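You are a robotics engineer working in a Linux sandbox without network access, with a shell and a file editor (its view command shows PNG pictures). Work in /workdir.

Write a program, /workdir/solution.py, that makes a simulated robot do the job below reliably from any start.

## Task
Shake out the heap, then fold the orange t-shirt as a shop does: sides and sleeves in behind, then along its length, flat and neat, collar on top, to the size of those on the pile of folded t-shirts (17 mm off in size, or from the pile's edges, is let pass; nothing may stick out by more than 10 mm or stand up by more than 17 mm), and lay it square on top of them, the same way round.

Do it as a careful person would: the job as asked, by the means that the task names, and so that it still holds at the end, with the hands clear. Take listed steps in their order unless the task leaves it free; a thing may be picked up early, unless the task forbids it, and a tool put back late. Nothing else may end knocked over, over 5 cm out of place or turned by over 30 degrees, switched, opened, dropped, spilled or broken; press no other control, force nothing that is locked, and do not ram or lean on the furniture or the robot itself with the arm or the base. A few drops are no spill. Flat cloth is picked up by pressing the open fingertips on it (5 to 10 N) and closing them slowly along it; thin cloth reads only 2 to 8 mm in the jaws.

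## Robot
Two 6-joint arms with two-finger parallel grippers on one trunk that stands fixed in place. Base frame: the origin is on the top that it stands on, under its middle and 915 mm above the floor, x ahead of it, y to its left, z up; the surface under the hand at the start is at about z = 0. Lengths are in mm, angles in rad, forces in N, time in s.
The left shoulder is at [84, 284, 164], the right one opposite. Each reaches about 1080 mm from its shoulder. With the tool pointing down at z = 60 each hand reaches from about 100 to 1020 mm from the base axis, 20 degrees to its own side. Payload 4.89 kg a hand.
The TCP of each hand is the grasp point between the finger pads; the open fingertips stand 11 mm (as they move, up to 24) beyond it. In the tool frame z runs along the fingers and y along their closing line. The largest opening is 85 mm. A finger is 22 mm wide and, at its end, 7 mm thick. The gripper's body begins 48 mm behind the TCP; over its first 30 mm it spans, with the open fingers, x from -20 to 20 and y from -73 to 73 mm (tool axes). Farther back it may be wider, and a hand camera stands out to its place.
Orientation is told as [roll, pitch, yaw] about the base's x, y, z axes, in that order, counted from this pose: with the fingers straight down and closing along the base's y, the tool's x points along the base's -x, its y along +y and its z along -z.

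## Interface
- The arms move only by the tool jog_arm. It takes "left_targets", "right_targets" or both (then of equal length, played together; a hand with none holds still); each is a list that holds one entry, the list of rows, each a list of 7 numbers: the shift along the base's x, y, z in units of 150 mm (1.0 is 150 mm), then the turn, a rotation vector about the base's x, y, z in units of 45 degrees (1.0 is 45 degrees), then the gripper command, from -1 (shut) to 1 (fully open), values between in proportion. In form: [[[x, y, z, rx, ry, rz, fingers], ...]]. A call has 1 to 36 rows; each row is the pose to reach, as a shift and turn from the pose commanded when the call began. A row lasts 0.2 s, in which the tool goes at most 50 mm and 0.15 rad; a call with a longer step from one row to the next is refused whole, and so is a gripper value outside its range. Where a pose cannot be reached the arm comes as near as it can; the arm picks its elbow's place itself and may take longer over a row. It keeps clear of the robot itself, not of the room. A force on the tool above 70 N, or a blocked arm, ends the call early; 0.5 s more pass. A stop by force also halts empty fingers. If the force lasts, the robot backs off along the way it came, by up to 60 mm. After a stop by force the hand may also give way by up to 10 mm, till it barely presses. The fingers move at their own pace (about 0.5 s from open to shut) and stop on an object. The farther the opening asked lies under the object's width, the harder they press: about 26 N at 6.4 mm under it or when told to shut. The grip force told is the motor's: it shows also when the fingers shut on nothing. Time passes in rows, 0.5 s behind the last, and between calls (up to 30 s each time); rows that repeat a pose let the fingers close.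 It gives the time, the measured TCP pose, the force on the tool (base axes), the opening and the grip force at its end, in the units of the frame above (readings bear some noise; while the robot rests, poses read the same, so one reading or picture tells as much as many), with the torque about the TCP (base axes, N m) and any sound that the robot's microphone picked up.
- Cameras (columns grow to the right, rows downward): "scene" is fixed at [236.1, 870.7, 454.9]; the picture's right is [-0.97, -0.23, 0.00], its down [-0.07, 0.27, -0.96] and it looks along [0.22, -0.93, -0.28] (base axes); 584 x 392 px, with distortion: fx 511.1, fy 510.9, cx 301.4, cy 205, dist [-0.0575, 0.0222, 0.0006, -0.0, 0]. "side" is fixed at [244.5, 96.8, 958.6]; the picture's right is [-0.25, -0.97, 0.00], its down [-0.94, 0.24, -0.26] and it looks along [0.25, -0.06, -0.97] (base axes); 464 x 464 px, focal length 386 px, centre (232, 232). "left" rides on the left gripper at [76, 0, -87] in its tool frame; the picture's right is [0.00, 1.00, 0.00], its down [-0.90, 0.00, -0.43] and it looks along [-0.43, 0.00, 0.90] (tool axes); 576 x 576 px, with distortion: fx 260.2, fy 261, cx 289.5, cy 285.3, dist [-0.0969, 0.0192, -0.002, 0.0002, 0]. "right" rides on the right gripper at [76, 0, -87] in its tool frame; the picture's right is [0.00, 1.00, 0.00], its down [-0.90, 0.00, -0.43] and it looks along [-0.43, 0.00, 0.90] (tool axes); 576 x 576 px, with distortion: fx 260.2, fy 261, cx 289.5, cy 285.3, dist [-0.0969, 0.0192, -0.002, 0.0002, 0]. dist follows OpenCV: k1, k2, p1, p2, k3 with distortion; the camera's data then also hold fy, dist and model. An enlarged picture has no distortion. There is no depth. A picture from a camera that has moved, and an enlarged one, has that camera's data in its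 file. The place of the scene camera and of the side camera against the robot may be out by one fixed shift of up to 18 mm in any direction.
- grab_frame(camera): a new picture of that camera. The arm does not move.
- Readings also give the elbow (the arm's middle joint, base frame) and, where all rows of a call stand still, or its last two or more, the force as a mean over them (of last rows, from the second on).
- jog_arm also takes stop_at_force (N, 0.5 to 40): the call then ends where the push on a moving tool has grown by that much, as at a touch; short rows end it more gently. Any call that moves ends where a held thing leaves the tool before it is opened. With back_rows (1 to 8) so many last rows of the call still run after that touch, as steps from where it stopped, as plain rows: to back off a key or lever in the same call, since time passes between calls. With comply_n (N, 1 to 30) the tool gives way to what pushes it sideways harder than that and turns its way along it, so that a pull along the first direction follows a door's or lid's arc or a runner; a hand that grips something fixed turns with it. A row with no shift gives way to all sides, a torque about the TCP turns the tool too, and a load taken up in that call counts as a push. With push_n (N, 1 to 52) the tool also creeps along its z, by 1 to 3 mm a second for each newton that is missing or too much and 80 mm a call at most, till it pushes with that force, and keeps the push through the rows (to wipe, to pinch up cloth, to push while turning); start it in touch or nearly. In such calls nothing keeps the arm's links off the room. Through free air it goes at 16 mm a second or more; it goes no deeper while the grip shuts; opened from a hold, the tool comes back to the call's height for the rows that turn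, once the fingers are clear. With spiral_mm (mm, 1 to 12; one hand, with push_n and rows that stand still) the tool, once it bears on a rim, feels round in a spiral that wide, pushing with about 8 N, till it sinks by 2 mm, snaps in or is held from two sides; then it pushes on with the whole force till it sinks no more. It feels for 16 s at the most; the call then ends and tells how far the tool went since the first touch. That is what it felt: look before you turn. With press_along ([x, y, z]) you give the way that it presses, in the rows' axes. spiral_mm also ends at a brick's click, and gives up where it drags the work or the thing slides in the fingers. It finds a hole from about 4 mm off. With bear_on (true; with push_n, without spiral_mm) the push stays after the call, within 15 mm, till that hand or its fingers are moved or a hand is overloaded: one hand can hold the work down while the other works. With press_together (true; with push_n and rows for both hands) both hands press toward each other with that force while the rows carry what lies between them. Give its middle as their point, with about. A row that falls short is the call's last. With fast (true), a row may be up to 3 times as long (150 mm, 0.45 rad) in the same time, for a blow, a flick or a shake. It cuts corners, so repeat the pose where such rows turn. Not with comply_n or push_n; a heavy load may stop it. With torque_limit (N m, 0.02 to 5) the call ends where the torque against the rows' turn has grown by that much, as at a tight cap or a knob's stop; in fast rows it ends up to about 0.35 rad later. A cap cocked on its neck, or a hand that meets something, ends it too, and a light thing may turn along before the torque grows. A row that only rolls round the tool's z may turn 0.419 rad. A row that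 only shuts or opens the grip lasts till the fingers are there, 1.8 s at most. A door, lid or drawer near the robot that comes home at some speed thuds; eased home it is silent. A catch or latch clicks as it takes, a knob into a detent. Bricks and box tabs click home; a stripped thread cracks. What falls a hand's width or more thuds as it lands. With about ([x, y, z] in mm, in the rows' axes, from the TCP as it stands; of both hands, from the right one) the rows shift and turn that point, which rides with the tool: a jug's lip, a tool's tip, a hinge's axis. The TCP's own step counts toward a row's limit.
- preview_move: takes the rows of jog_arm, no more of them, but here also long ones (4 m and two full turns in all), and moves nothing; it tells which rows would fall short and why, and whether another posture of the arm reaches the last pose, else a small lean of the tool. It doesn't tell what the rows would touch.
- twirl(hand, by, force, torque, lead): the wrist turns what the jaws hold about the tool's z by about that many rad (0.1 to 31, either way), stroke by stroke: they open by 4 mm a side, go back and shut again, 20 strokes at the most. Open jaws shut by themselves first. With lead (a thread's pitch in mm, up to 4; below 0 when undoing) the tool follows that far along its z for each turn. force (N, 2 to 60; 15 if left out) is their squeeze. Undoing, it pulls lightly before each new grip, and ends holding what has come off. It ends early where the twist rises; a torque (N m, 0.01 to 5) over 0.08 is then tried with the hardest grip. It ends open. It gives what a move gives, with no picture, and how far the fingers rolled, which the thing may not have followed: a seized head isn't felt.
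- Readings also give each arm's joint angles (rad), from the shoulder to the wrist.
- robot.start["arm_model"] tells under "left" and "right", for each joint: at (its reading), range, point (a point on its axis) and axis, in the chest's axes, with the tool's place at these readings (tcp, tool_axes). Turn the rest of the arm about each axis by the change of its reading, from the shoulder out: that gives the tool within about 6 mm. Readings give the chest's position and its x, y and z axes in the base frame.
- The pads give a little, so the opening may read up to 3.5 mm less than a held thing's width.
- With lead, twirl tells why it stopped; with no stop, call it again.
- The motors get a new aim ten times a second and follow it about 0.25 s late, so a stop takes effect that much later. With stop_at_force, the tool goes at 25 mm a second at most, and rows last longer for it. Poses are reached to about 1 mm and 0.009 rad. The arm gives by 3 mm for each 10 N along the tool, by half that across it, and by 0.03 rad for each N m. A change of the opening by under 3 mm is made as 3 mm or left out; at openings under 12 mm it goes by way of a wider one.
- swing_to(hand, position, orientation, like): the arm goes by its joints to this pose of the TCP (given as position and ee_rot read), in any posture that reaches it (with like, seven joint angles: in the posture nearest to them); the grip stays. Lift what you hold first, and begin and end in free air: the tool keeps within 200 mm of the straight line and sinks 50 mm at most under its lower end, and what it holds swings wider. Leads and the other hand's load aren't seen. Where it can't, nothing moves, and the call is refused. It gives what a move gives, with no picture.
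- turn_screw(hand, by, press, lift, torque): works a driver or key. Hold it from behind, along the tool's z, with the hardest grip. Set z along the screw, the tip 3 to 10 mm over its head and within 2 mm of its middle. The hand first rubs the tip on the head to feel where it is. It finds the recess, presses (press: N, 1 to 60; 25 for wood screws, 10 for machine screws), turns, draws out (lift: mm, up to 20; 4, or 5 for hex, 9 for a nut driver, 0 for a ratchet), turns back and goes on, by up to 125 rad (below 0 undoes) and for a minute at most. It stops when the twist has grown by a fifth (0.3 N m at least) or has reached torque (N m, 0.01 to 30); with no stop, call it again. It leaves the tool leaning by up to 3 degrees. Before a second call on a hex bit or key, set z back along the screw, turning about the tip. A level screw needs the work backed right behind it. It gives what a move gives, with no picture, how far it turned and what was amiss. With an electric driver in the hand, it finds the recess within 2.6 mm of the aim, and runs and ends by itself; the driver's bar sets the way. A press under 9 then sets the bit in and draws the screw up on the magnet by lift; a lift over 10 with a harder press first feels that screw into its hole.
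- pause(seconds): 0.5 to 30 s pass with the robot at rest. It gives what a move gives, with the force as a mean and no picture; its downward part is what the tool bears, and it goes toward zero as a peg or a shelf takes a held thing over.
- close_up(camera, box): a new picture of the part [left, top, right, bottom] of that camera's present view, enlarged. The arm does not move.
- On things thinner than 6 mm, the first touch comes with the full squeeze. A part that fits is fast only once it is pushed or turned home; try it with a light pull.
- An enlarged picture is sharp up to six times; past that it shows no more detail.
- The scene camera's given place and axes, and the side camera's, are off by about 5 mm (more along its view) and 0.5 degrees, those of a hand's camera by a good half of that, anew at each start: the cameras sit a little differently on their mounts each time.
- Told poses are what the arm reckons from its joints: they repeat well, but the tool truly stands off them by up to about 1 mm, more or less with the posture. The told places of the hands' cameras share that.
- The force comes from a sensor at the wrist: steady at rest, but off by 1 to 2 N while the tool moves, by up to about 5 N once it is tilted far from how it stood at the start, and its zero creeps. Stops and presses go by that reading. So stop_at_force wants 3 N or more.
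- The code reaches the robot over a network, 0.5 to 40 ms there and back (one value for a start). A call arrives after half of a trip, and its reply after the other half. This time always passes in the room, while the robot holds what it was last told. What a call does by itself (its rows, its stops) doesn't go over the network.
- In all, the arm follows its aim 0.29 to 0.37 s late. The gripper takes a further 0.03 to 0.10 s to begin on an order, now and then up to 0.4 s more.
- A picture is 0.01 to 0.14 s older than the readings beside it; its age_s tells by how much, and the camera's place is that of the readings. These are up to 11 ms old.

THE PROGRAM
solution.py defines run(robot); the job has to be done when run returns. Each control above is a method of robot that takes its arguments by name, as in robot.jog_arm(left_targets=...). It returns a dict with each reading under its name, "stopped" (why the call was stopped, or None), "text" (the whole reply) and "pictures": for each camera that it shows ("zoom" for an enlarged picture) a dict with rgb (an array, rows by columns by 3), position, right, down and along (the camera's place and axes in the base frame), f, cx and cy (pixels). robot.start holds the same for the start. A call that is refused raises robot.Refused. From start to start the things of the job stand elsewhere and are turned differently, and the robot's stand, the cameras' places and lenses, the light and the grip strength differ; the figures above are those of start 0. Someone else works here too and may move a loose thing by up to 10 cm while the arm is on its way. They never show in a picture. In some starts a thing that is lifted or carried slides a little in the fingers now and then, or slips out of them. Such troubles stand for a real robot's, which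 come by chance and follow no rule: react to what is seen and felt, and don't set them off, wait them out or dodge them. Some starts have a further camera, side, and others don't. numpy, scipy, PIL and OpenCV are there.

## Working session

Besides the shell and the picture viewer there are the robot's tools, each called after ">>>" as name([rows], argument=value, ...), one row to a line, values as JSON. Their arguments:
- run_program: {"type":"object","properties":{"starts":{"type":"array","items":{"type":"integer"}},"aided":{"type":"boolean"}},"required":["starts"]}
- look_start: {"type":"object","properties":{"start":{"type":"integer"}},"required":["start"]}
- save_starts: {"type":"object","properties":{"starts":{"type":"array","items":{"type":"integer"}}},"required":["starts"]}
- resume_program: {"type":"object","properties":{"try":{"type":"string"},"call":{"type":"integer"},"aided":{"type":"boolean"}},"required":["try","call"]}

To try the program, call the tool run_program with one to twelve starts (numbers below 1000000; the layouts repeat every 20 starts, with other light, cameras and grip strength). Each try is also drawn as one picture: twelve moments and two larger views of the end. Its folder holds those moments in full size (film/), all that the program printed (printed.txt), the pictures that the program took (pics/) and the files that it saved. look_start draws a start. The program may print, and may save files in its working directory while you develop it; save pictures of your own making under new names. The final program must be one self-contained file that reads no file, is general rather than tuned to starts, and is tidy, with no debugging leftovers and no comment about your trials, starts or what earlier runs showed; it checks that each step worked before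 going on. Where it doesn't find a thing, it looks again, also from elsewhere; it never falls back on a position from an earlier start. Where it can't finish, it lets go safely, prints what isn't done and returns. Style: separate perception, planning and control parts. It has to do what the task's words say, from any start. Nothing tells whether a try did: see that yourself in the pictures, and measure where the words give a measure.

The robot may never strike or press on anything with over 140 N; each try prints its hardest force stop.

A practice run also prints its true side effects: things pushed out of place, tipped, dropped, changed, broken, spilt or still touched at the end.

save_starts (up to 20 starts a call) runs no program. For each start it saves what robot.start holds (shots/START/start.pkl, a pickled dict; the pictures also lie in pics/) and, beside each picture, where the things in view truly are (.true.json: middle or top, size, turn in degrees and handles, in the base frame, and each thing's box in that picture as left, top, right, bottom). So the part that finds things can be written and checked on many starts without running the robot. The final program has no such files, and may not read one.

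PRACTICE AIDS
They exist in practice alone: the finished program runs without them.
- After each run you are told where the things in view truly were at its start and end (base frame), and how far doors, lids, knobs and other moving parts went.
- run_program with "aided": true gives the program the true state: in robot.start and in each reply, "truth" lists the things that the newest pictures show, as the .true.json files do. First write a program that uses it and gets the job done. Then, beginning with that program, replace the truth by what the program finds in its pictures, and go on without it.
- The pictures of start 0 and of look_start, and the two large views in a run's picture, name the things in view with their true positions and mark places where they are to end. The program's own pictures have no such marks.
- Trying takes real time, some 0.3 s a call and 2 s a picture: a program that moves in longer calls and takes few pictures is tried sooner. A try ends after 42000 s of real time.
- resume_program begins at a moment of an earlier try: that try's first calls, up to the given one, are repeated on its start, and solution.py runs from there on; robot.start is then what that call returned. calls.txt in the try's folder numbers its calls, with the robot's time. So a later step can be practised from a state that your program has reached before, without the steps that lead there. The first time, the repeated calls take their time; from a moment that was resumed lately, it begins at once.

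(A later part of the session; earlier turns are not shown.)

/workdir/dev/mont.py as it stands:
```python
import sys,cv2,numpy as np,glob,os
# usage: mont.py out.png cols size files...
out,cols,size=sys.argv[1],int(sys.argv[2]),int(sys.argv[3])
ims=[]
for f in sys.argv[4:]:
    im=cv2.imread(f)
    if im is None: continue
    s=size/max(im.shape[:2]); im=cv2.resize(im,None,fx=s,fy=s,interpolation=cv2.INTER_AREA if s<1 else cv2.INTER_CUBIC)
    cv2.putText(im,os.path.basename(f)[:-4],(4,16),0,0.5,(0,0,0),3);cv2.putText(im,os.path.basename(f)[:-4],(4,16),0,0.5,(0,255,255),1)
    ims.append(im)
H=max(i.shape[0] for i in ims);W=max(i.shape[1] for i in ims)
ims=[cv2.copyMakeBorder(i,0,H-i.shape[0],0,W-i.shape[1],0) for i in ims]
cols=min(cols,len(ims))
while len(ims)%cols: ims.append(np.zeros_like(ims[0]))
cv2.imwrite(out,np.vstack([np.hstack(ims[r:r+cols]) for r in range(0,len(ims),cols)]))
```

View /tmp/m.png

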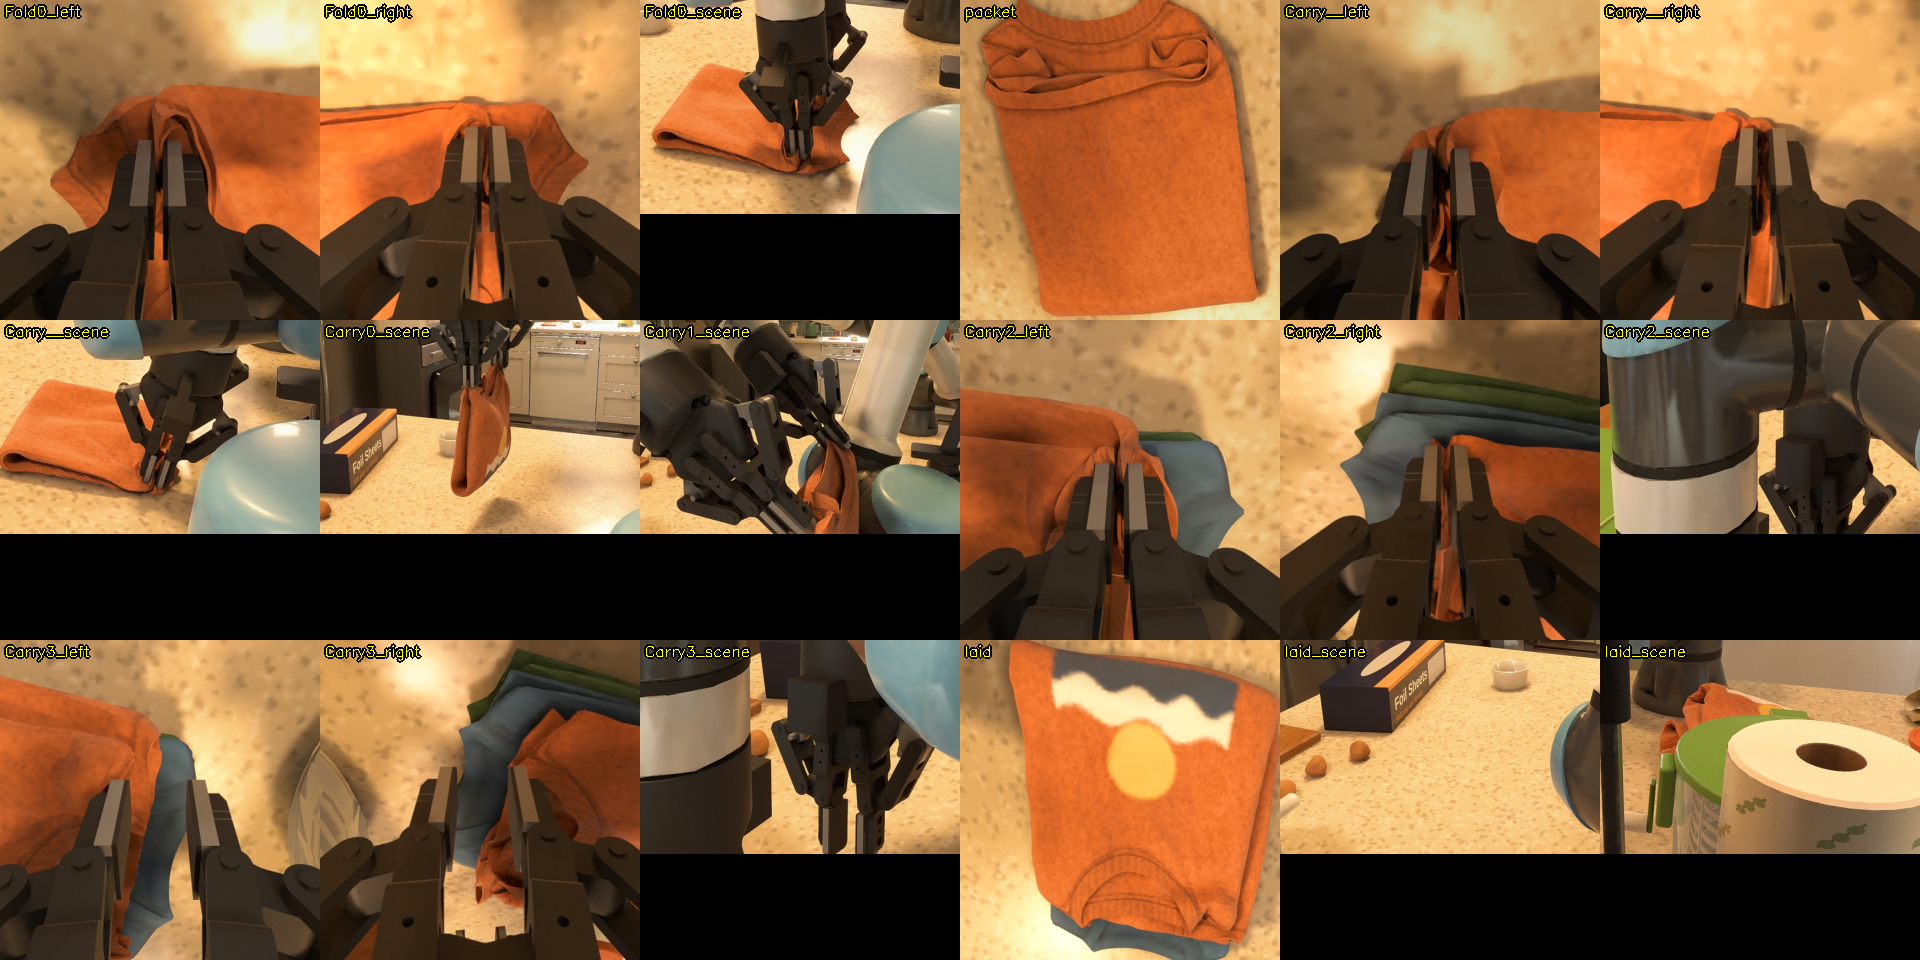

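```bash
cd /workdir && R=runs/010_start0; R2=runs/010_start15; python3 dev/mont.py /tmp/m.png 6 320 $R/Fold0_left.png $R/Fold0_right.png $R/Fold0_scene.png $R/packet.png $R/Carry__left.png $R/Carry__right.png $R/Carry__scene.png $R/Carry0_scene.png $R2/packet.png $R2/Carry0_scene.png $R2/Carry2_scene.png $R2/laid.png; tail -33 $R/log.txt | sed "s/ {'corners.*//" | cut -c1-150; for s in 0 2 7 16; do grep -A1 -E '^  v' runs/010_start$s/log.txt | sed "s/ {'corners.*//" | grep -v '^--' | paste - - | sed -E 's/truth.*neck//; s/^  v[0-9]+ //' | cut -c1-110; done
```

```text
[Relay 0] t=142.1 real=2815 L [262, 168, 514] F[0.0, -0.7, -0.3] w2.8 R [261, -118, 516] F[-0.2, 0.8, -0.3] w3.2
[Relay 1] t=148.1 real=2937 L [573, 168, 28] F[-0.3, -0.6, 0.5] w2.8 R [572, -118, 28] F[0.1, 0.5, 0.5] w3.2
  v10 s0 v10 m1266 b6 s50 f0 flat
    truth [[613, 177, 11], [607, -133, 2], [288, -133, 1], [297, 197, 1]] neck [182.0, 24.0, 2.0] open 0.94 top 31.0
  v11 s0 v11 side 1 cuff 0.3
    truth [[613, 177, 11], [607, -133, 2], [288, -133, 1], [297, 197, 1]] neck [182.0, 24.0, 2.0] open 0.94 top 31.0
[pinched] t=158.1 real=3032 L [590, 165, 26] F[-0.6, 2.4, 10.7] w2.4 R [333, 201, 27] F[0.2, 3.0, 11.6] w2.4
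[Fold 0] t=160.8 real=3087 L [587, 81, 31] F[0.4, -0.1, 1.1] w2.0 R [330, 52, 31] F[-0.7, 0.6, 2.6] w2.4
    side [85, 86, 86, 85, 84, 81, 80, 78, 83, 88, 93, 95]
  v12 s0 v12 side -1 cuff 0.3
    truth [[611, 43, 29], [601, -145, 2], [286, -137, 1], [300, 67, 25]] neck [181.0, 17.0, 2.0] open 0.71 top 35.0
[pinched] t=169.3 real=3177 L [580, -130, 26] F[-0.2, -2.5, 7.7] w2.8 R [323, -160, 26] F[-4.6, -4.4, 27.9] w3.6
[Fold 0] t=172.0 real=3233 L [583, -47, 33] F[0.0, -0.6, 0.9] w2.8 R [328, 2, 34] F[0.3, -0.1, 1.7] w3.6
    side [66, 69, 70, 73, 74, 73, 74, 77, 80, 83, 88, 91]
  v13 s0 v13 strip 181 x 445
    truth [[612, 45, 31], [602, -25, 18], [290, 4, 22], [298, 108, 22]] neck [183.0, 39.0, 2.0] open 0.52 top 36.0
[pinched] t=180.1 real=3314 L [596, 80, 27] F[1.6, 0.0, 8.4] w3.2 R [579, -57, 28] F[1.9, 0.2, 8.3] w3.6
[Fold 0] t=184.2 real=3394 L [215, 122, 35] F[0.1, -0.4, 2.7] w3.2 R [203, -17, 35] F[0.3, 0.3, 2.4] w3.6
    truth [[199, 112, 23], [198, 9, 30], [283, 0, 13], [291, 112, 17]] neck [186.0, 39.0, 2.0] open 0.27 top 39.0
  v14 s0 v14 packet 194 x 218
    truth [[194, 105, 3], [182, 19, 5], [287, -1, 14], [297, 110, 16]] neck [191.0, 39.0, 2.0] open 0.28 top 37.0
leans [[[-8.0, 0.0], [-36.0, 4.0], [14.0, 2.0]], [[-6.0, 3.0], [-38.0, 17.0], [5.0, 10.0]]] 25.909467524536183
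[pinched] t=194.8 real=3492 L [217, 125, 28] F[-2.4, 0.5, 7.1] w5.6 R [202, -25, 30] F[-2.7, 0.7, 9.3] w5.2
    truth [[197, 105, 2], [188, 6, 10], [287, -2, 14], [297, 109, 17]] neck [193.0, 39.0, 2.0] open 0.26 top 37.0
[Carry 0] t=198.0 real=3553 L [398, 112, 285] F[0.2, -0.4, -0.3] w4.8 R [387, -39, 286] F[-0.2, 0.5, 0.0] w4.8
    truth [[376, 82, 267], [372, -6, 277], [290, -4, 18], [300, 108, 21]] neck [192.0, 38.0, 2.0] open 0.28 top 279.0
[Carry 1] t=202.1 real=3623 L [179, 578, 279] F[0.8, -2.2, -0.2] w3.2 R [195, 422, 278] F[-0.5, 0.8, 1.7] w4.8
    truth [[145, 551, 256], [165, 441, 277], [271, 372, 22], [163, 386, 22]] neck [229.0, 281.0, 2.0] open 0.27 top 280.0
[Carry 2] t=205.6 real=3689 L [346, 597, 74] F[-0.7, -0.4, 2.2] w3.2 R [366, 442, 74] F[-1.0, 0.3, 2.0] w4.8
    truth [[334, 593, 49], [365, 481, 77], [272, 373, 18], [164, 395, 20]] neck [224.0, 285.0, 2.0] open 0.38 top 99.0
    truth [[366, 597, 52], [401, 490, 58], [276, 382, 19], [172, 419, 20]] neck [216.0, 301.0, 2.0] open 0.41 top 99.0
  v15 s0 v15 301 x 251 off -24 -53 -12
    truth [[366, 597, 52], [401, 490, 58], [276, 382, 19], [172, 419, 20]] neck [216.0, 301.0, 2.0] open 0.41 top 99.0
s0 v1 dangle right	     [329.0, 81.0, 56.0] open 0.18 top 117.0
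s0 v2 dangle left	     [289.0, -167.0, 5.0] open 0.43 top 51.0
s0 v3 reach 442	     [375.0, -74.0, 2.0] open 0.4 top 55.0
s0 v4 m864 b199 s23 f0 sho 115 [0 1]	     [491.0, -105.0, 2.0] open 0.7 top 33.0
s0 v5 m1098 b13 s77 f1 hem -71 [1 0]	     [422.0, 200.0, 2.0] open 0.89 top 29.0
s0 v6 m1350 b25 s11 f0 sho -5 [-1  0]	     [173.0, -9.0, 6.0] open 0.96 top 25.0
s0 v7 m1362 b27 s11 f0 hem -4 [1 0]	     [164.0, -6.0, 3.0] open 0.97 top 20.0
s0 v8 m1224 b7 s51 f0 sho 0 [-1  0]	     [181.0, 18.0, 2.0] open 0.94 top 32.0
s0 v9 m1272 b5 s52 f0 hem 0 [1 0]	     [185.0, 18.0, 2.0] open 0.92 top 32.0
s0 v10 m1266 b6 s50 f0 flat	     [182.0, 24.0, 2.0] open 0.94 top 31.0
s0 v11 side 1 cuff 0.3	     [182.0, 24.0, 2.0] open 0.94 top 31.0
s0 v12 side -1 cuff 0.3	     [181.0, 17.0, 2.0] open 0.71 top 35.0
s0 v13 strip 181 x 445	     [183.0, 39.0, 2.0] open 0.52 top 36.0
s0 v14 packet 194 x 218	     [191.0, 39.0, 2.0] open 0.28 top 37.0
s0 v15 301 x 251 off -24 -53 -12	     [216.0, 301.0, 2.0] open 0.41 top 99.0
s2 v1 dangle right	     [332.0, -7.0, 5.0] open 0.21 top 111.0
s2 v2 reach 448	     [345.0, -84.0, 2.0] open 0.37 top 50.0
s2 v3 m786 b141 s104 f0 hem 3 [1 0]	     [370.0, 23.0, 6.0] open 0.71 top 33.0
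s2 v4 m1278 b4 s55 f0 sho -0 [-1  0]	     [190.0, 21.0, 2.0] open 0.94 top 35.0
s2 v5 m1458 b6 s51 f0 hem 4 [1 0]	     [163.0, 31.0, 2.0] open 0.98 top 26.0
s2 v6 m1278 b5 s55 f0 sho 1 [-1  0]	     [169.0, 30.0, 2.0] open 0.94 top 31.0
s2 v7 m1422 b6 s58 f0 hem 2 [1 0]	     [155.0, 27.0, 2.0] open 0.97 top 25.0
s2 v8 m1200 b14 s57 f0 sho 0 [-1  0]	     [178.0, 34.0, 2.0] open 0.95 top 31.0
s2 v9 m1272 b8 s52 f0 flat	     [157.0, 28.0, 2.0] open 0.95 top 25.0
s2 v10 side 1 cuff 0.3	     [157.0, 28.0, 2.0] open 0.95 top 25.0
s2 v11 side -1 cuff 0.3	     [158.0, 20.0, 2.0] open 0.72 top 27.0
s7 v1 dangle right	     [358.0, 167.0, 5.0] open 0.21 top 111.0
s7 v2 reach 457	     [398.0, -63.0, 14.0] open 0.41 top 50.0
s7 v3 m876 b131 s92 f0 hem 0 [1 0]	     [362.0, 40.0, 6.0] open 0.72 top 24.0
s7 v4 m1254 b5 s41 f1 sho 77 [0 1]	     [164.0, 40.0, 2.0] open 0.96 top 35.0
s7 v5 m924 b25 s93 f0 sho 102 [-1  0]	     [418.0, 209.0, 2.0] open 0.87 top 26.0
s7 v6 m876 b35 s65 f0 sho -0 [-1  0]	     [176.0, 25.0, 2.0] open 0.9 top 26.0
s7 v7 m816 b15 s97 f0 hem 1 [1 0]	     [173.0, 30.0, 2.0] open 0.86 top 33.0
s7 v8 m1380 b5 s61 f0 sho 0 [-1  0]	     [183.0, 28.0, 2.0] open 0.96 top 23.0
s7 v9 m714 b23 s74 f0 corners	     [150.0, 25.0, 2.0] open 0.87 top 33.0
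s7 v10 m1104 b53 s29 f0 sho 87 [-1  0]	     [401.0, 306.0, 2.0] open 0.92 top 27.0
s16 v1 dangle right	     [332.0, -7.0, 5.0] open 0.21 top 111.0
s16 v2 reach 483	     [277.0, -54.0, 2.0] open 0.41 top 42.0
s16 v3 m720 b209 s66 f0 sho 115 [0 1]	     [476.0, -86.0, 2.0] open 0.63 top 40.0
s16 v4 m984 b12 s86 f0 hem 109 [1 0]	     [410.0, 194.0, 2.0] open 0.9 top 31.0
s16 v5 m1230 b9 s63 f0 sho -1 [-1  0]	     [159.0, 9.0, 2.0] open 0.94 top 26.0
s16 v6 m1074 b13 s68 f0 hem 1 [1 0]	     [157.0, 25.0, 2.0] open 0.91 top 23.0
s16 v7 m1278 b5 s59 f0 sho -0 [-1  0]	     [174.0, 20.0, 2.0] open 0.94 top 25.0
s16 v8 m1122 b15 s63 f0 hem 1 [1 0]	     [173.0, 26.0, 2.0] open 0.92 top 24.0
s16 v9 m1266 b5 s60 f0 sho 1 [-1  0]	     [169.0, 36.0, 2.0] open 0.94 top 23.0
s16 v10 m1224 b6 s65 f0 hem 1 [1 0]	     [172.0, 26.0, 2.0] open 0.92 top 24.0
```

View /tmp/m.png

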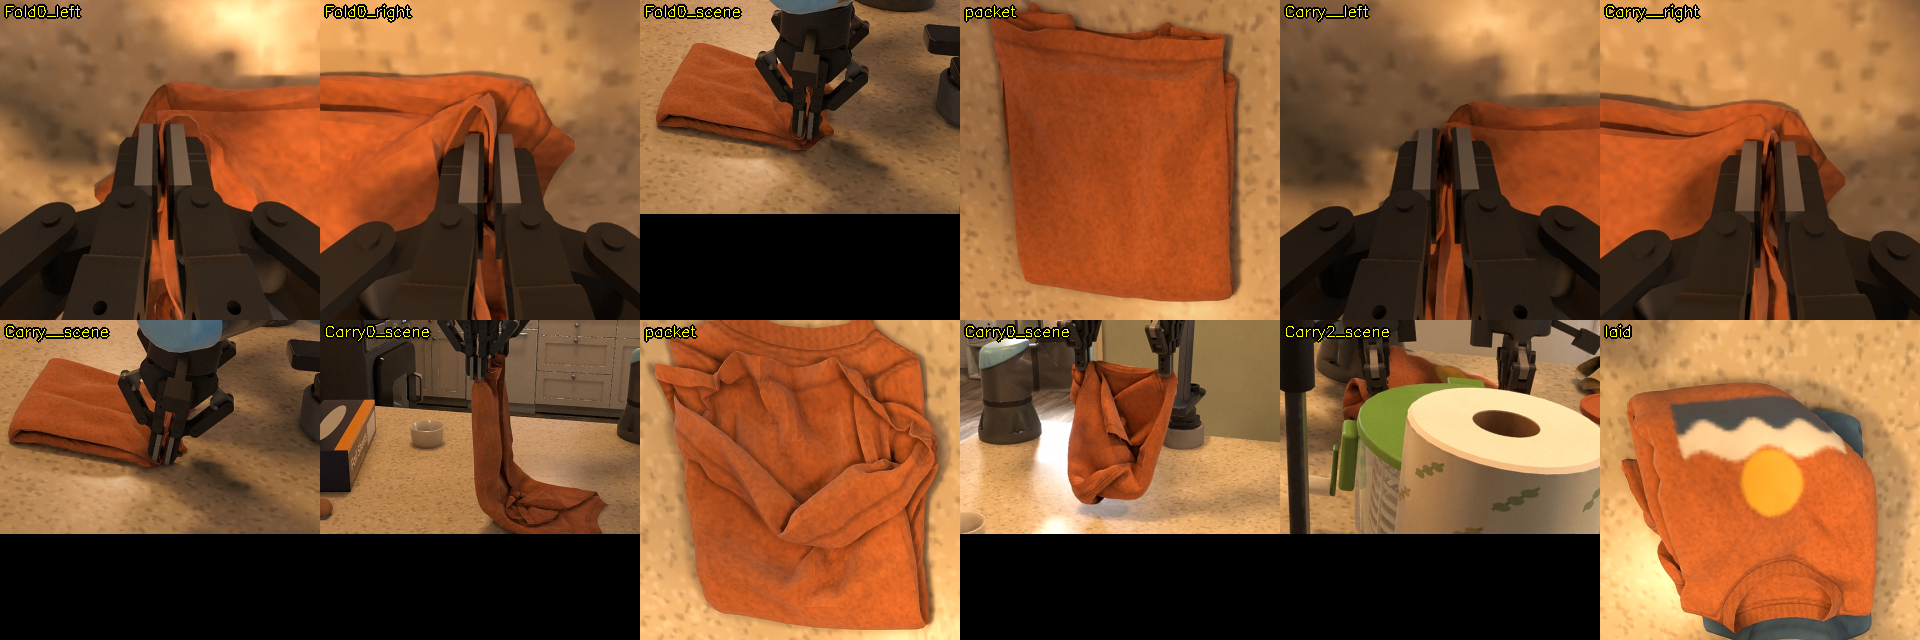

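```bash
cd /workdir && wc -l src/*.py dev/*.py && cat src/a_base.py src/b_cam.py
```

```text
    44 src/a_base.py
   276 src/b_cam.py
   150 src/c_arms.py
   272 src/d_plan.py
    85 src/e_rig.py
   188 src/f_job.py
    19 dev/body.py
    38 dev/carry_search.py
     4 dev/cfg.py
    17 dev/e1.py
    20 dev/e2.py
    64 dev/e3.py
   271 dev/e4.py
    33 dev/e5.py
    33 dev/e6.py
    65 dev/hooks.py
    31 dev/kin.py
   140 dev/lib0.py
   162 dev/match.py
    57 dev/mock.py
    15 dev/mont.py
    14 dev/orth.py
    19 dev/vm.py
  2017 total
"""Shake out a heaped t-shirt, fold it as a shop does and lay it on the pile.

Lengths are in mm and angles in rad, in the robot's base frame.
"""
import copy
import itertools

import cv2
import numpy as np
from scipy import ndimage as ndi
from scipy.optimize import least_squares
from scipy.spatial import cKDTree
from scipy.spatial.transform import Rotation

HANDS = ("left", "right")
SIDE = {"left": 1, "right": -1}
OTHER = {"left": "right", "right": "left"}


class Setback(Exception):
    """A step did not work out."""


def unit(v):
    return np.asarray(v, float) / (np.linalg.norm(v) + 1e-12)


def normal(v):
    return np.array([-v[1], v[0]])


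def heading(v):
    return np.arctan2(v[1], v[0])


def wrap(angle):
    return (angle + np.pi) % (2 * np.pi) - np.pi


def turn(angle):
    c, s = np.cos(angle), np.sin(angle)
    return np.array([[c, -s], [s, c]])


# ---------------------------------------------------------------- perception

def project(picture, points):
    """The pixels of points in a picture; far outside it for points that it cannot show."""
    d = np.asarray(points, float) - picture["position"]
    depth = d @ np.asarray(picture["along"], float)
    x, y = (d @ np.asarray(picture[axis], float) / np.maximum(depth, 1.0) for axis in ("right", "down"))
    r2 = x * x + y * y
    hidden = (depth <= 1) | (r2 > 3.5)
    if picture.get("dist") is not None:
        k1, k2, p1, p2, k3 = picture["dist"]
        k = 1 + r2 * (k1 + r2 * (k2 + r2 * k3))
        x, y = x * k + 2 * p1 * x * y + p2 * (r2 + 2 * x * x), y * k + p1 * (r2 + 2 * y * y) + 2 * p2 * x * y
    pixels = np.stack([picture["f"] * x + picture["cx"], picture.get("fy", picture["f"]) * y + picture["cy"]], -1)
    return np.where(hidden[..., None], -1e4, pixels)


class Grid:
    """A part of the counter, divided into cells, as seen from straight above."""

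    CELL = 2.0

    def __init__(self, x_range, y_range):
        self.corner = np.array([x_range[1], y_range[1]], float)
        self.shape = (int(np.ptp(x_range) / self.CELL), int(np.ptp(y_range) / self.CELL))
        self.points = self.corner - self.CELL * np.moveaxis(np.indices(self.shape), 0, -1)

    def cells(self, points):
        return (self.corner - points) / self.CELL

    def view(self, picture, z):
        """The picture laid on the level z, and its tones against the counter's: green to red, blue to red, red."""
        pixels = project(picture, np.dstack([self.points, np.full(self.shape, z)])).astype(np.float32)
        rgb = cv2.remap(np.ascontiguousarray(picture["rgb"]), pixels[..., 0], pixels[..., 1], cv2.INTER_LINEAR)
        seen = rgb.sum(-1) > 45
        tones = np.log(rgb + 3.0) @ np.array([[-1, -1, 1], [1, 0, 0], [0, 1, 0]])
        counter = tones[seen & (tones[..., 0] > -0.5) & (tones[..., 0] < -0.1)]
        return rgb, tones - (np.median(counter, 0) if len(counter) else 0), seen

    def depth(self, mask):
        """How far each cell lies inside a region; negative outside."""
        inner, outer = (cv2.distanceTransform(m.astype(np.uint8), cv2.DIST_L2, 5) for m in (mask, ~mask))
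        return np.where(mask, inner - 0.5, 0.5 - outer).clip(-200, 200) * self.CELL


def largest(mask):
    count, labels, stats, _ = cv2.connectedComponentsWithStats(mask.astype(np.uint8))
    return labels == 1 + np.argmax(stats[1:, cv2.CC_STAT_AREA]) if count > 1 else mask


def resample(ring, step):
    """Evenly spaced points round a closed outline, counter-clockwise, and their outward normals."""
    if cv2.contourArea(ring.astype(np.float32), True) < 0:
        ring = ring[::-1]
    ring = np.vstack([ring, ring[:1]])
    run = np.r_[0, np.cumsum(np.linalg.norm(np.diff(ring, axis=0), axis=1))]
    at = np.arange(0, run[-1] - step / 2, step)
    points = np.stack([np.interp(at, run, ring[:, k]) for k in (0, 1)], 1)
    along = np.roll(points, -2, 0) - np.roll(points, 2, 0)
    along /= np.linalg.norm(along, axis=1, keepdims=True) + 1e-9
    return points, np.stack([along[:, 1], -along[:, 0]], 1)


class Outline:
    """The orange shirt's silhouette on a level, from one picture or several."""

    def __init__(self, pictures, grid, z=3.0):
        self.grid, total, weight, printed = grid, 0.0, 1e-6, False
        for picture in pictures:
            self.rgb, tones, seen = grid.view(picture, z)
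            green, blue = tones[..., 0], tones[..., 1]
            orange = ndi.binary_opening(seen & (green < -0.27) & (blue < -0.25), np.ones((2, 2)))
            nearby = ndi.binary_fill_holes(grid.depth(grid.depth(orange) > -50) > 50)
            ink = ndi.binary_opening(seen & nearby & ~orange & ((blue > 0.35) | (blue < -0.4)), np.ones((3, 3)))
            cloth = ndi.binary_fill_holes(largest(orange | (nearby & (grid.depth(ink) > -12))))
            total = total + seen * grid.depth(cloth).clip(-15, 15)
            weight = weight + seen
            printed = printed | ((grid.depth(cloth) > 5) & (blue > 0.1))
        self.mask = ndi.binary_fill_holes(largest(total / weight > 0))
        self.points = grid.points[self.mask]
        self.area = len(self.points) * grid.CELL ** 2
        if self.area < 6000:
            raise Setback("the shirt is not in view")
        self.middle = self.points.mean(0)
        self.print = grid.points[printed & self.mask]
        self.shows_front = len(self.print) > 80
        self.depths = grid.depth(self.mask)
        ring = max(cv2.findContours(self.mask.astype(np.uint8), cv2.RETR_EXTERNAL, cv2.CHAIN_APPROX_NONE)[0], key=len)
        self.edge, self.normals = resample(ndi.gaussian_filter1d(grid.points[ring[:, 0, 1], ring[:, 0, 0]], 1.0, 0, mode="wrap"), 6.0)
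        self.edge += self.normals * grid.CELL / 2

    def depth(self, points):
        cells = np.moveaxis(self.grid.cells(np.asarray(points, float)), -1, 0)
        return ndi.map_coordinates(self.depths, cells.reshape(2, -1), order=1, mode="nearest").reshape(cells.shape[1:])

    def rim(self, inside, out, reach=200.0):
        """Where the outline is left on the way from a point inside it in the direction out."""
        steps = np.arange(0, reach)
        outside = np.nonzero(self.depth(inside + steps[:, None] * out) < 0)[0]
        return inside + out * (steps[outside[0]] if len(outside) else reach)

    def tip(self, point):
        """The outline's point next to a given one, and the way that the cloth points there."""
        end = self.edge[np.argmin(np.linalg.norm(self.edge - point, axis=1))]
        return end, unit(end - self.points[np.linalg.norm(self.points - end, axis=1) < 45].mean(0))

    def sharpest(self):
        """The outline's points, first those that stand out farthest and thinnest."""
        crowd = cKDTree(self.points).query_ball_point(self.edge, 35, return_length=True)
        return self.edge[np.argsort(0.5 * crowd - np.linalg.norm(self.edge - self.middle, axis=1))]

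    def corners(self):
        return cv2.approxPolyDP(cv2.convexHull(self.edge.astype(np.float32)), 30, True)[:, 0].astype(float)


# The flat shirt's pattern: u runs across it, v along it from the collar's top.
HALF_PATTERN = np.array([(157, -436), (159, -300), (165, -182), (208, -189), (252, -107), (138, -42), (51, 0), (30, -11)], float)
PATTERN = np.vstack([HALF_PATTERN, HALF_PATTERN[::-1] * [-1, 1]])
HEM_CORNER, ARMPIT, CUFF, SLEEVE_TIP, SHOULDER = HALF_PATTERN[[0, 2, 3, 4, 5]]
LENGTH = -HEM_CORNER[1]
EDGE, EDGE_NORMALS = resample(PATTERN, 6.0)
FABRIC = np.array([(u, v) for u in np.arange(-258, 259, 4.0) for v in np.arange(-438, 3, 4.0)
                   if cv2.pointPolygonTest(PATTERN.astype(np.float32), (u, v), False) >= 0])
BODY_EDGE = (abs(EDGE[:, 0]) < 130) | (EDGE[:, 1] < -205)
CHEST = (abs(FABRIC[:, 0]) < 80) & (abs(FABRIC[:, 1] + 172) < 64)


class Lay:
    """The pattern placed on the counter and folded along straight lines."""

    def __init__(self, angle, shift, folds=(), matched=0.0):
        self.angle, self.shift, self.folds, self.matched = angle, np.asarray(shift, float), folds, matched
        self.across, self.up = turn(angle).T

    def flat(self, fabric):
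        return np.asarray(fabric, float) @ turn(self.angle).T + self.shift

    def own(self, points):
        return (points - self.shift) @ turn(self.angle)

    def place(self, fabric):
        points = self.flat(fabric)
        for out, level in self.folds:
            points = points - np.clip(2 * (points @ out - level) - 6, 0, None)[..., None] * out
        return points


def likely_lays(outline):
    """Placings of the pattern that many of the outline's points vote for."""
    between = heading(outline.normals.T)[:, None] - heading(EDGE_NORMALS.T)
    pivot, angles = np.array([0, -LENGTH / 2]), np.radians(np.arange(0, 360, 3))
    votes = np.zeros((len(angles), 100, 100), np.float32)
    for k, angle in enumerate(angles):
        i, j = np.nonzero(np.cos(between - angle) > 0.97)
        bins = np.rint((outline.edge[i] - (EDGE[j] - pivot) @ turn(angle).T - outline.middle) / 6 + 50).astype(int)
        np.add.at(votes[k], tuple(bins[((bins >= 0) & (bins < 100)).all(1)].T), 1)
        votes[k] = cv2.GaussianBlur(votes[k], (0, 0), 1.0)
    peaks = np.argwhere((votes == ndi.maximum_filter(votes, (5, 9, 9), mode="wrap")) & (votes > 0.25 * votes.max()))
    peaks = peaks[np.argsort(-votes[tuple(peaks.T)])[:40]]
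    return [Lay(angles[k], outline.middle + (np.array([i, j]) - 50) * 6 - turn(angles[k]) @ pivot) for k, i, j in peaks]


def snug(outline, lay):
    """The placing, moved so that the pattern's edge lies best on the outline."""
    tree = cKDTree(outline.edge)
    for reach in (16, 12, 9, 7, 6):
        points = lay.flat(EDGE)
        distance, nearest = tree.query(points)
        near = (distance < reach) & (((EDGE_NORMALS @ turn(lay.angle).T) * outline.normals[nearest]).sum(1) > 0.8)
        if near.sum() < 8:
            break
        middle, out = points[near].mean(0), outline.normals[nearest[near]]
        arm = points[near] - middle
        slopes = np.c_[out, (arm[:, 0] * out[:, 1] - arm[:, 1] * out[:, 0]) / 100]
        misses = ((outline.edge[nearest[near]] - points[near]) * out).sum(1)
        step = np.linalg.solve(slopes.T @ slopes + 0.5 * np.eye(3), slopes.T @ misses)
        lay = Lay(lay.angle + step[2] / 100, turn(step[2] / 100) @ (lay.shift - middle) + middle + step[:2], (), 6.0 * near.sum())
    return lay


def straight_edges(outline):
    """The outline's straight stretches, which may be folds, as outward normals and levels."""
    lines, ring = [], outline.edge.astype(np.float32)
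    for points, slack, least in ((ring, 9, 45), (cv2.convexHull(ring, clockwise=False)[:, 0], 6, 70)):
        corners = cv2.approxPolyDP(points, slack, True)[:, 0]
        for a, b in zip(corners, np.roll(corners, -1, 0)):
            length, out = np.linalg.norm(b - a), -normal(unit(b - a))
            run = (ring - a) @ unit(b - a)
            near = ring[(run > 0) & (run < length) & (abs((ring - a) @ out) < 25) & (outline.normals @ out > 0.85)]
            if length > least and len(near) > 4:
                line = cv2.fitLine(near, cv2.DIST_HUBER, 0, 0.01, 0.01)[:, 0]
                out = normal(line[:2]) * np.sign(normal(line[:2]) @ out)
                if not any(out @ o > 0.999 and abs(o @ line[2:] - level) < 5 for o, level in lines):
                    lines.append((out, out @ line[2:]))
    return lines


def read_lay(outline):
    """The placing of the pattern, with up to three folds, that explains the outline best."""
    lines, coarse = straight_edges(outline), outline.mask[1::3, 1::3]

    def covered(points):
        cells = np.clip((outline.grid.cells(points - 1) / 3).astype(int), 0, np.array(coarse.shape) - 1)
        mask = np.zeros_like(coarse)
        mask[tuple(cells.T)] = True
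        return mask

    def misfit(lay):
        points = lay.place(FABRIC)
        wrong = np.count_nonzero(covered(points) != coarse) + 3 * np.count_nonzero(printed & ~covered(points[CHEST]))
        return 36.0 * wrong + 1200 * len(lay.folds) - 8 * lay.matched

    def with_folds(lay):
        for _ in range(3):
            edge = lay.place(EDGE)
            folded = [Lay(lay.angle, lay.shift, lay.folds + (line,), lay.matched) for line in lines
                      if (edge @ line[0]).max() > line[1] + 18]
            best = min([lay] + folded, key=misfit)
            if best is lay:
                break
            lay = best
        return lay

    printed = covered(outline.print)
    lays = sorted((snug(outline, lay) for lay in likely_lays(outline)), key=lambda lay: -lay.matched)
    return min(map(with_folds, lays[:20]), key=misfit)


class Block:
    """Something folded to a rectangle: its middle, the way its collar points, its size and top."""

    def __init__(self, middle, up, width, length, top=0.0):
        self.middle, self.up, self.left = middle, up, normal(up)
        self.width, self.length, self.top = width, length, top

    def at(self, along, aside=0.0):
        return self.middle + self.up * along + self.left * aside


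def box_round(points, up):
    """The rectangle round points whose length runs about along up, turned to fit their sides."""
    def spans(direction):
        return np.percentile(points @ np.c_[direction, normal(direction)], [1.5, 98.5], axis=0)
    up = min((turn(a) @ up for a in np.radians(np.arange(-12, 12.1, 0.5))), key=lambda d: np.prod(np.diff(spans(d), axis=0)))
    ends = np.percentile(points @ up, [0.02, 99.98]) + [-1, 1]
    sides = spans(up)[:, 1]
    return Block(up * ends.mean() + normal(up) * sides.mean(), up, np.ptp(sides) / 0.97, np.ptp(ends))


def find_pile(pictures, grid):
    """The top shirt of the pile: the cool-coloured rectangle on which the pictures agree."""
    def region(z):
        views = [grid.view(picture, z) for picture in pictures]
        masks = [ndi.binary_opening(seen & (tones[..., 1] - tones[..., 0] > 0.18) & (tones[..., 1] > 0.4) & (tones[..., 2] < -0.3), np.ones((5, 5)))
                 for _, tones, seen in views]
        count, labels, stats, _ = cv2.connectedComponentsWithStats(np.all(masks, 0).astype(np.uint8))
        for k in np.argsort(-stats[1:, cv2.CC_STAT_AREA]) + 1:
            points = grid.points[labels == k].astype(np.float32)
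            size = sorted(cv2.minAreaRect(points)[1])
            if 140 < size[0] and size[1] < 300 and len(points) * grid.CELL ** 2 > 0.8 * np.prod(size):
                either = ndi.binary_propagation(labels == k, mask=np.any(masks, 0) & (grid.depth(labels == k) > -25))
                return len(points) / either.sum(), z, points, views
        return 0.0, z, None, None

    agreement, level, points, views = max(map(region, np.arange(16.0, 80, 4)), key=lambda found: found[0])
    if agreement < 0.85:
        return None
    _, size, degrees = cv2.minAreaRect(points)
    block = box_round(points, turn(np.radians(degrees) + (size[1] > size[0]) * np.pi / 2)[:, 0])
    along = (points - block.middle) @ block.up
    if np.sum(along > block.length / 2 - 16) > np.sum(along < 16 - block.length / 2):
        block = Block(block.middle, -block.up, block.width, block.length)
    block.top = level
    return block
```

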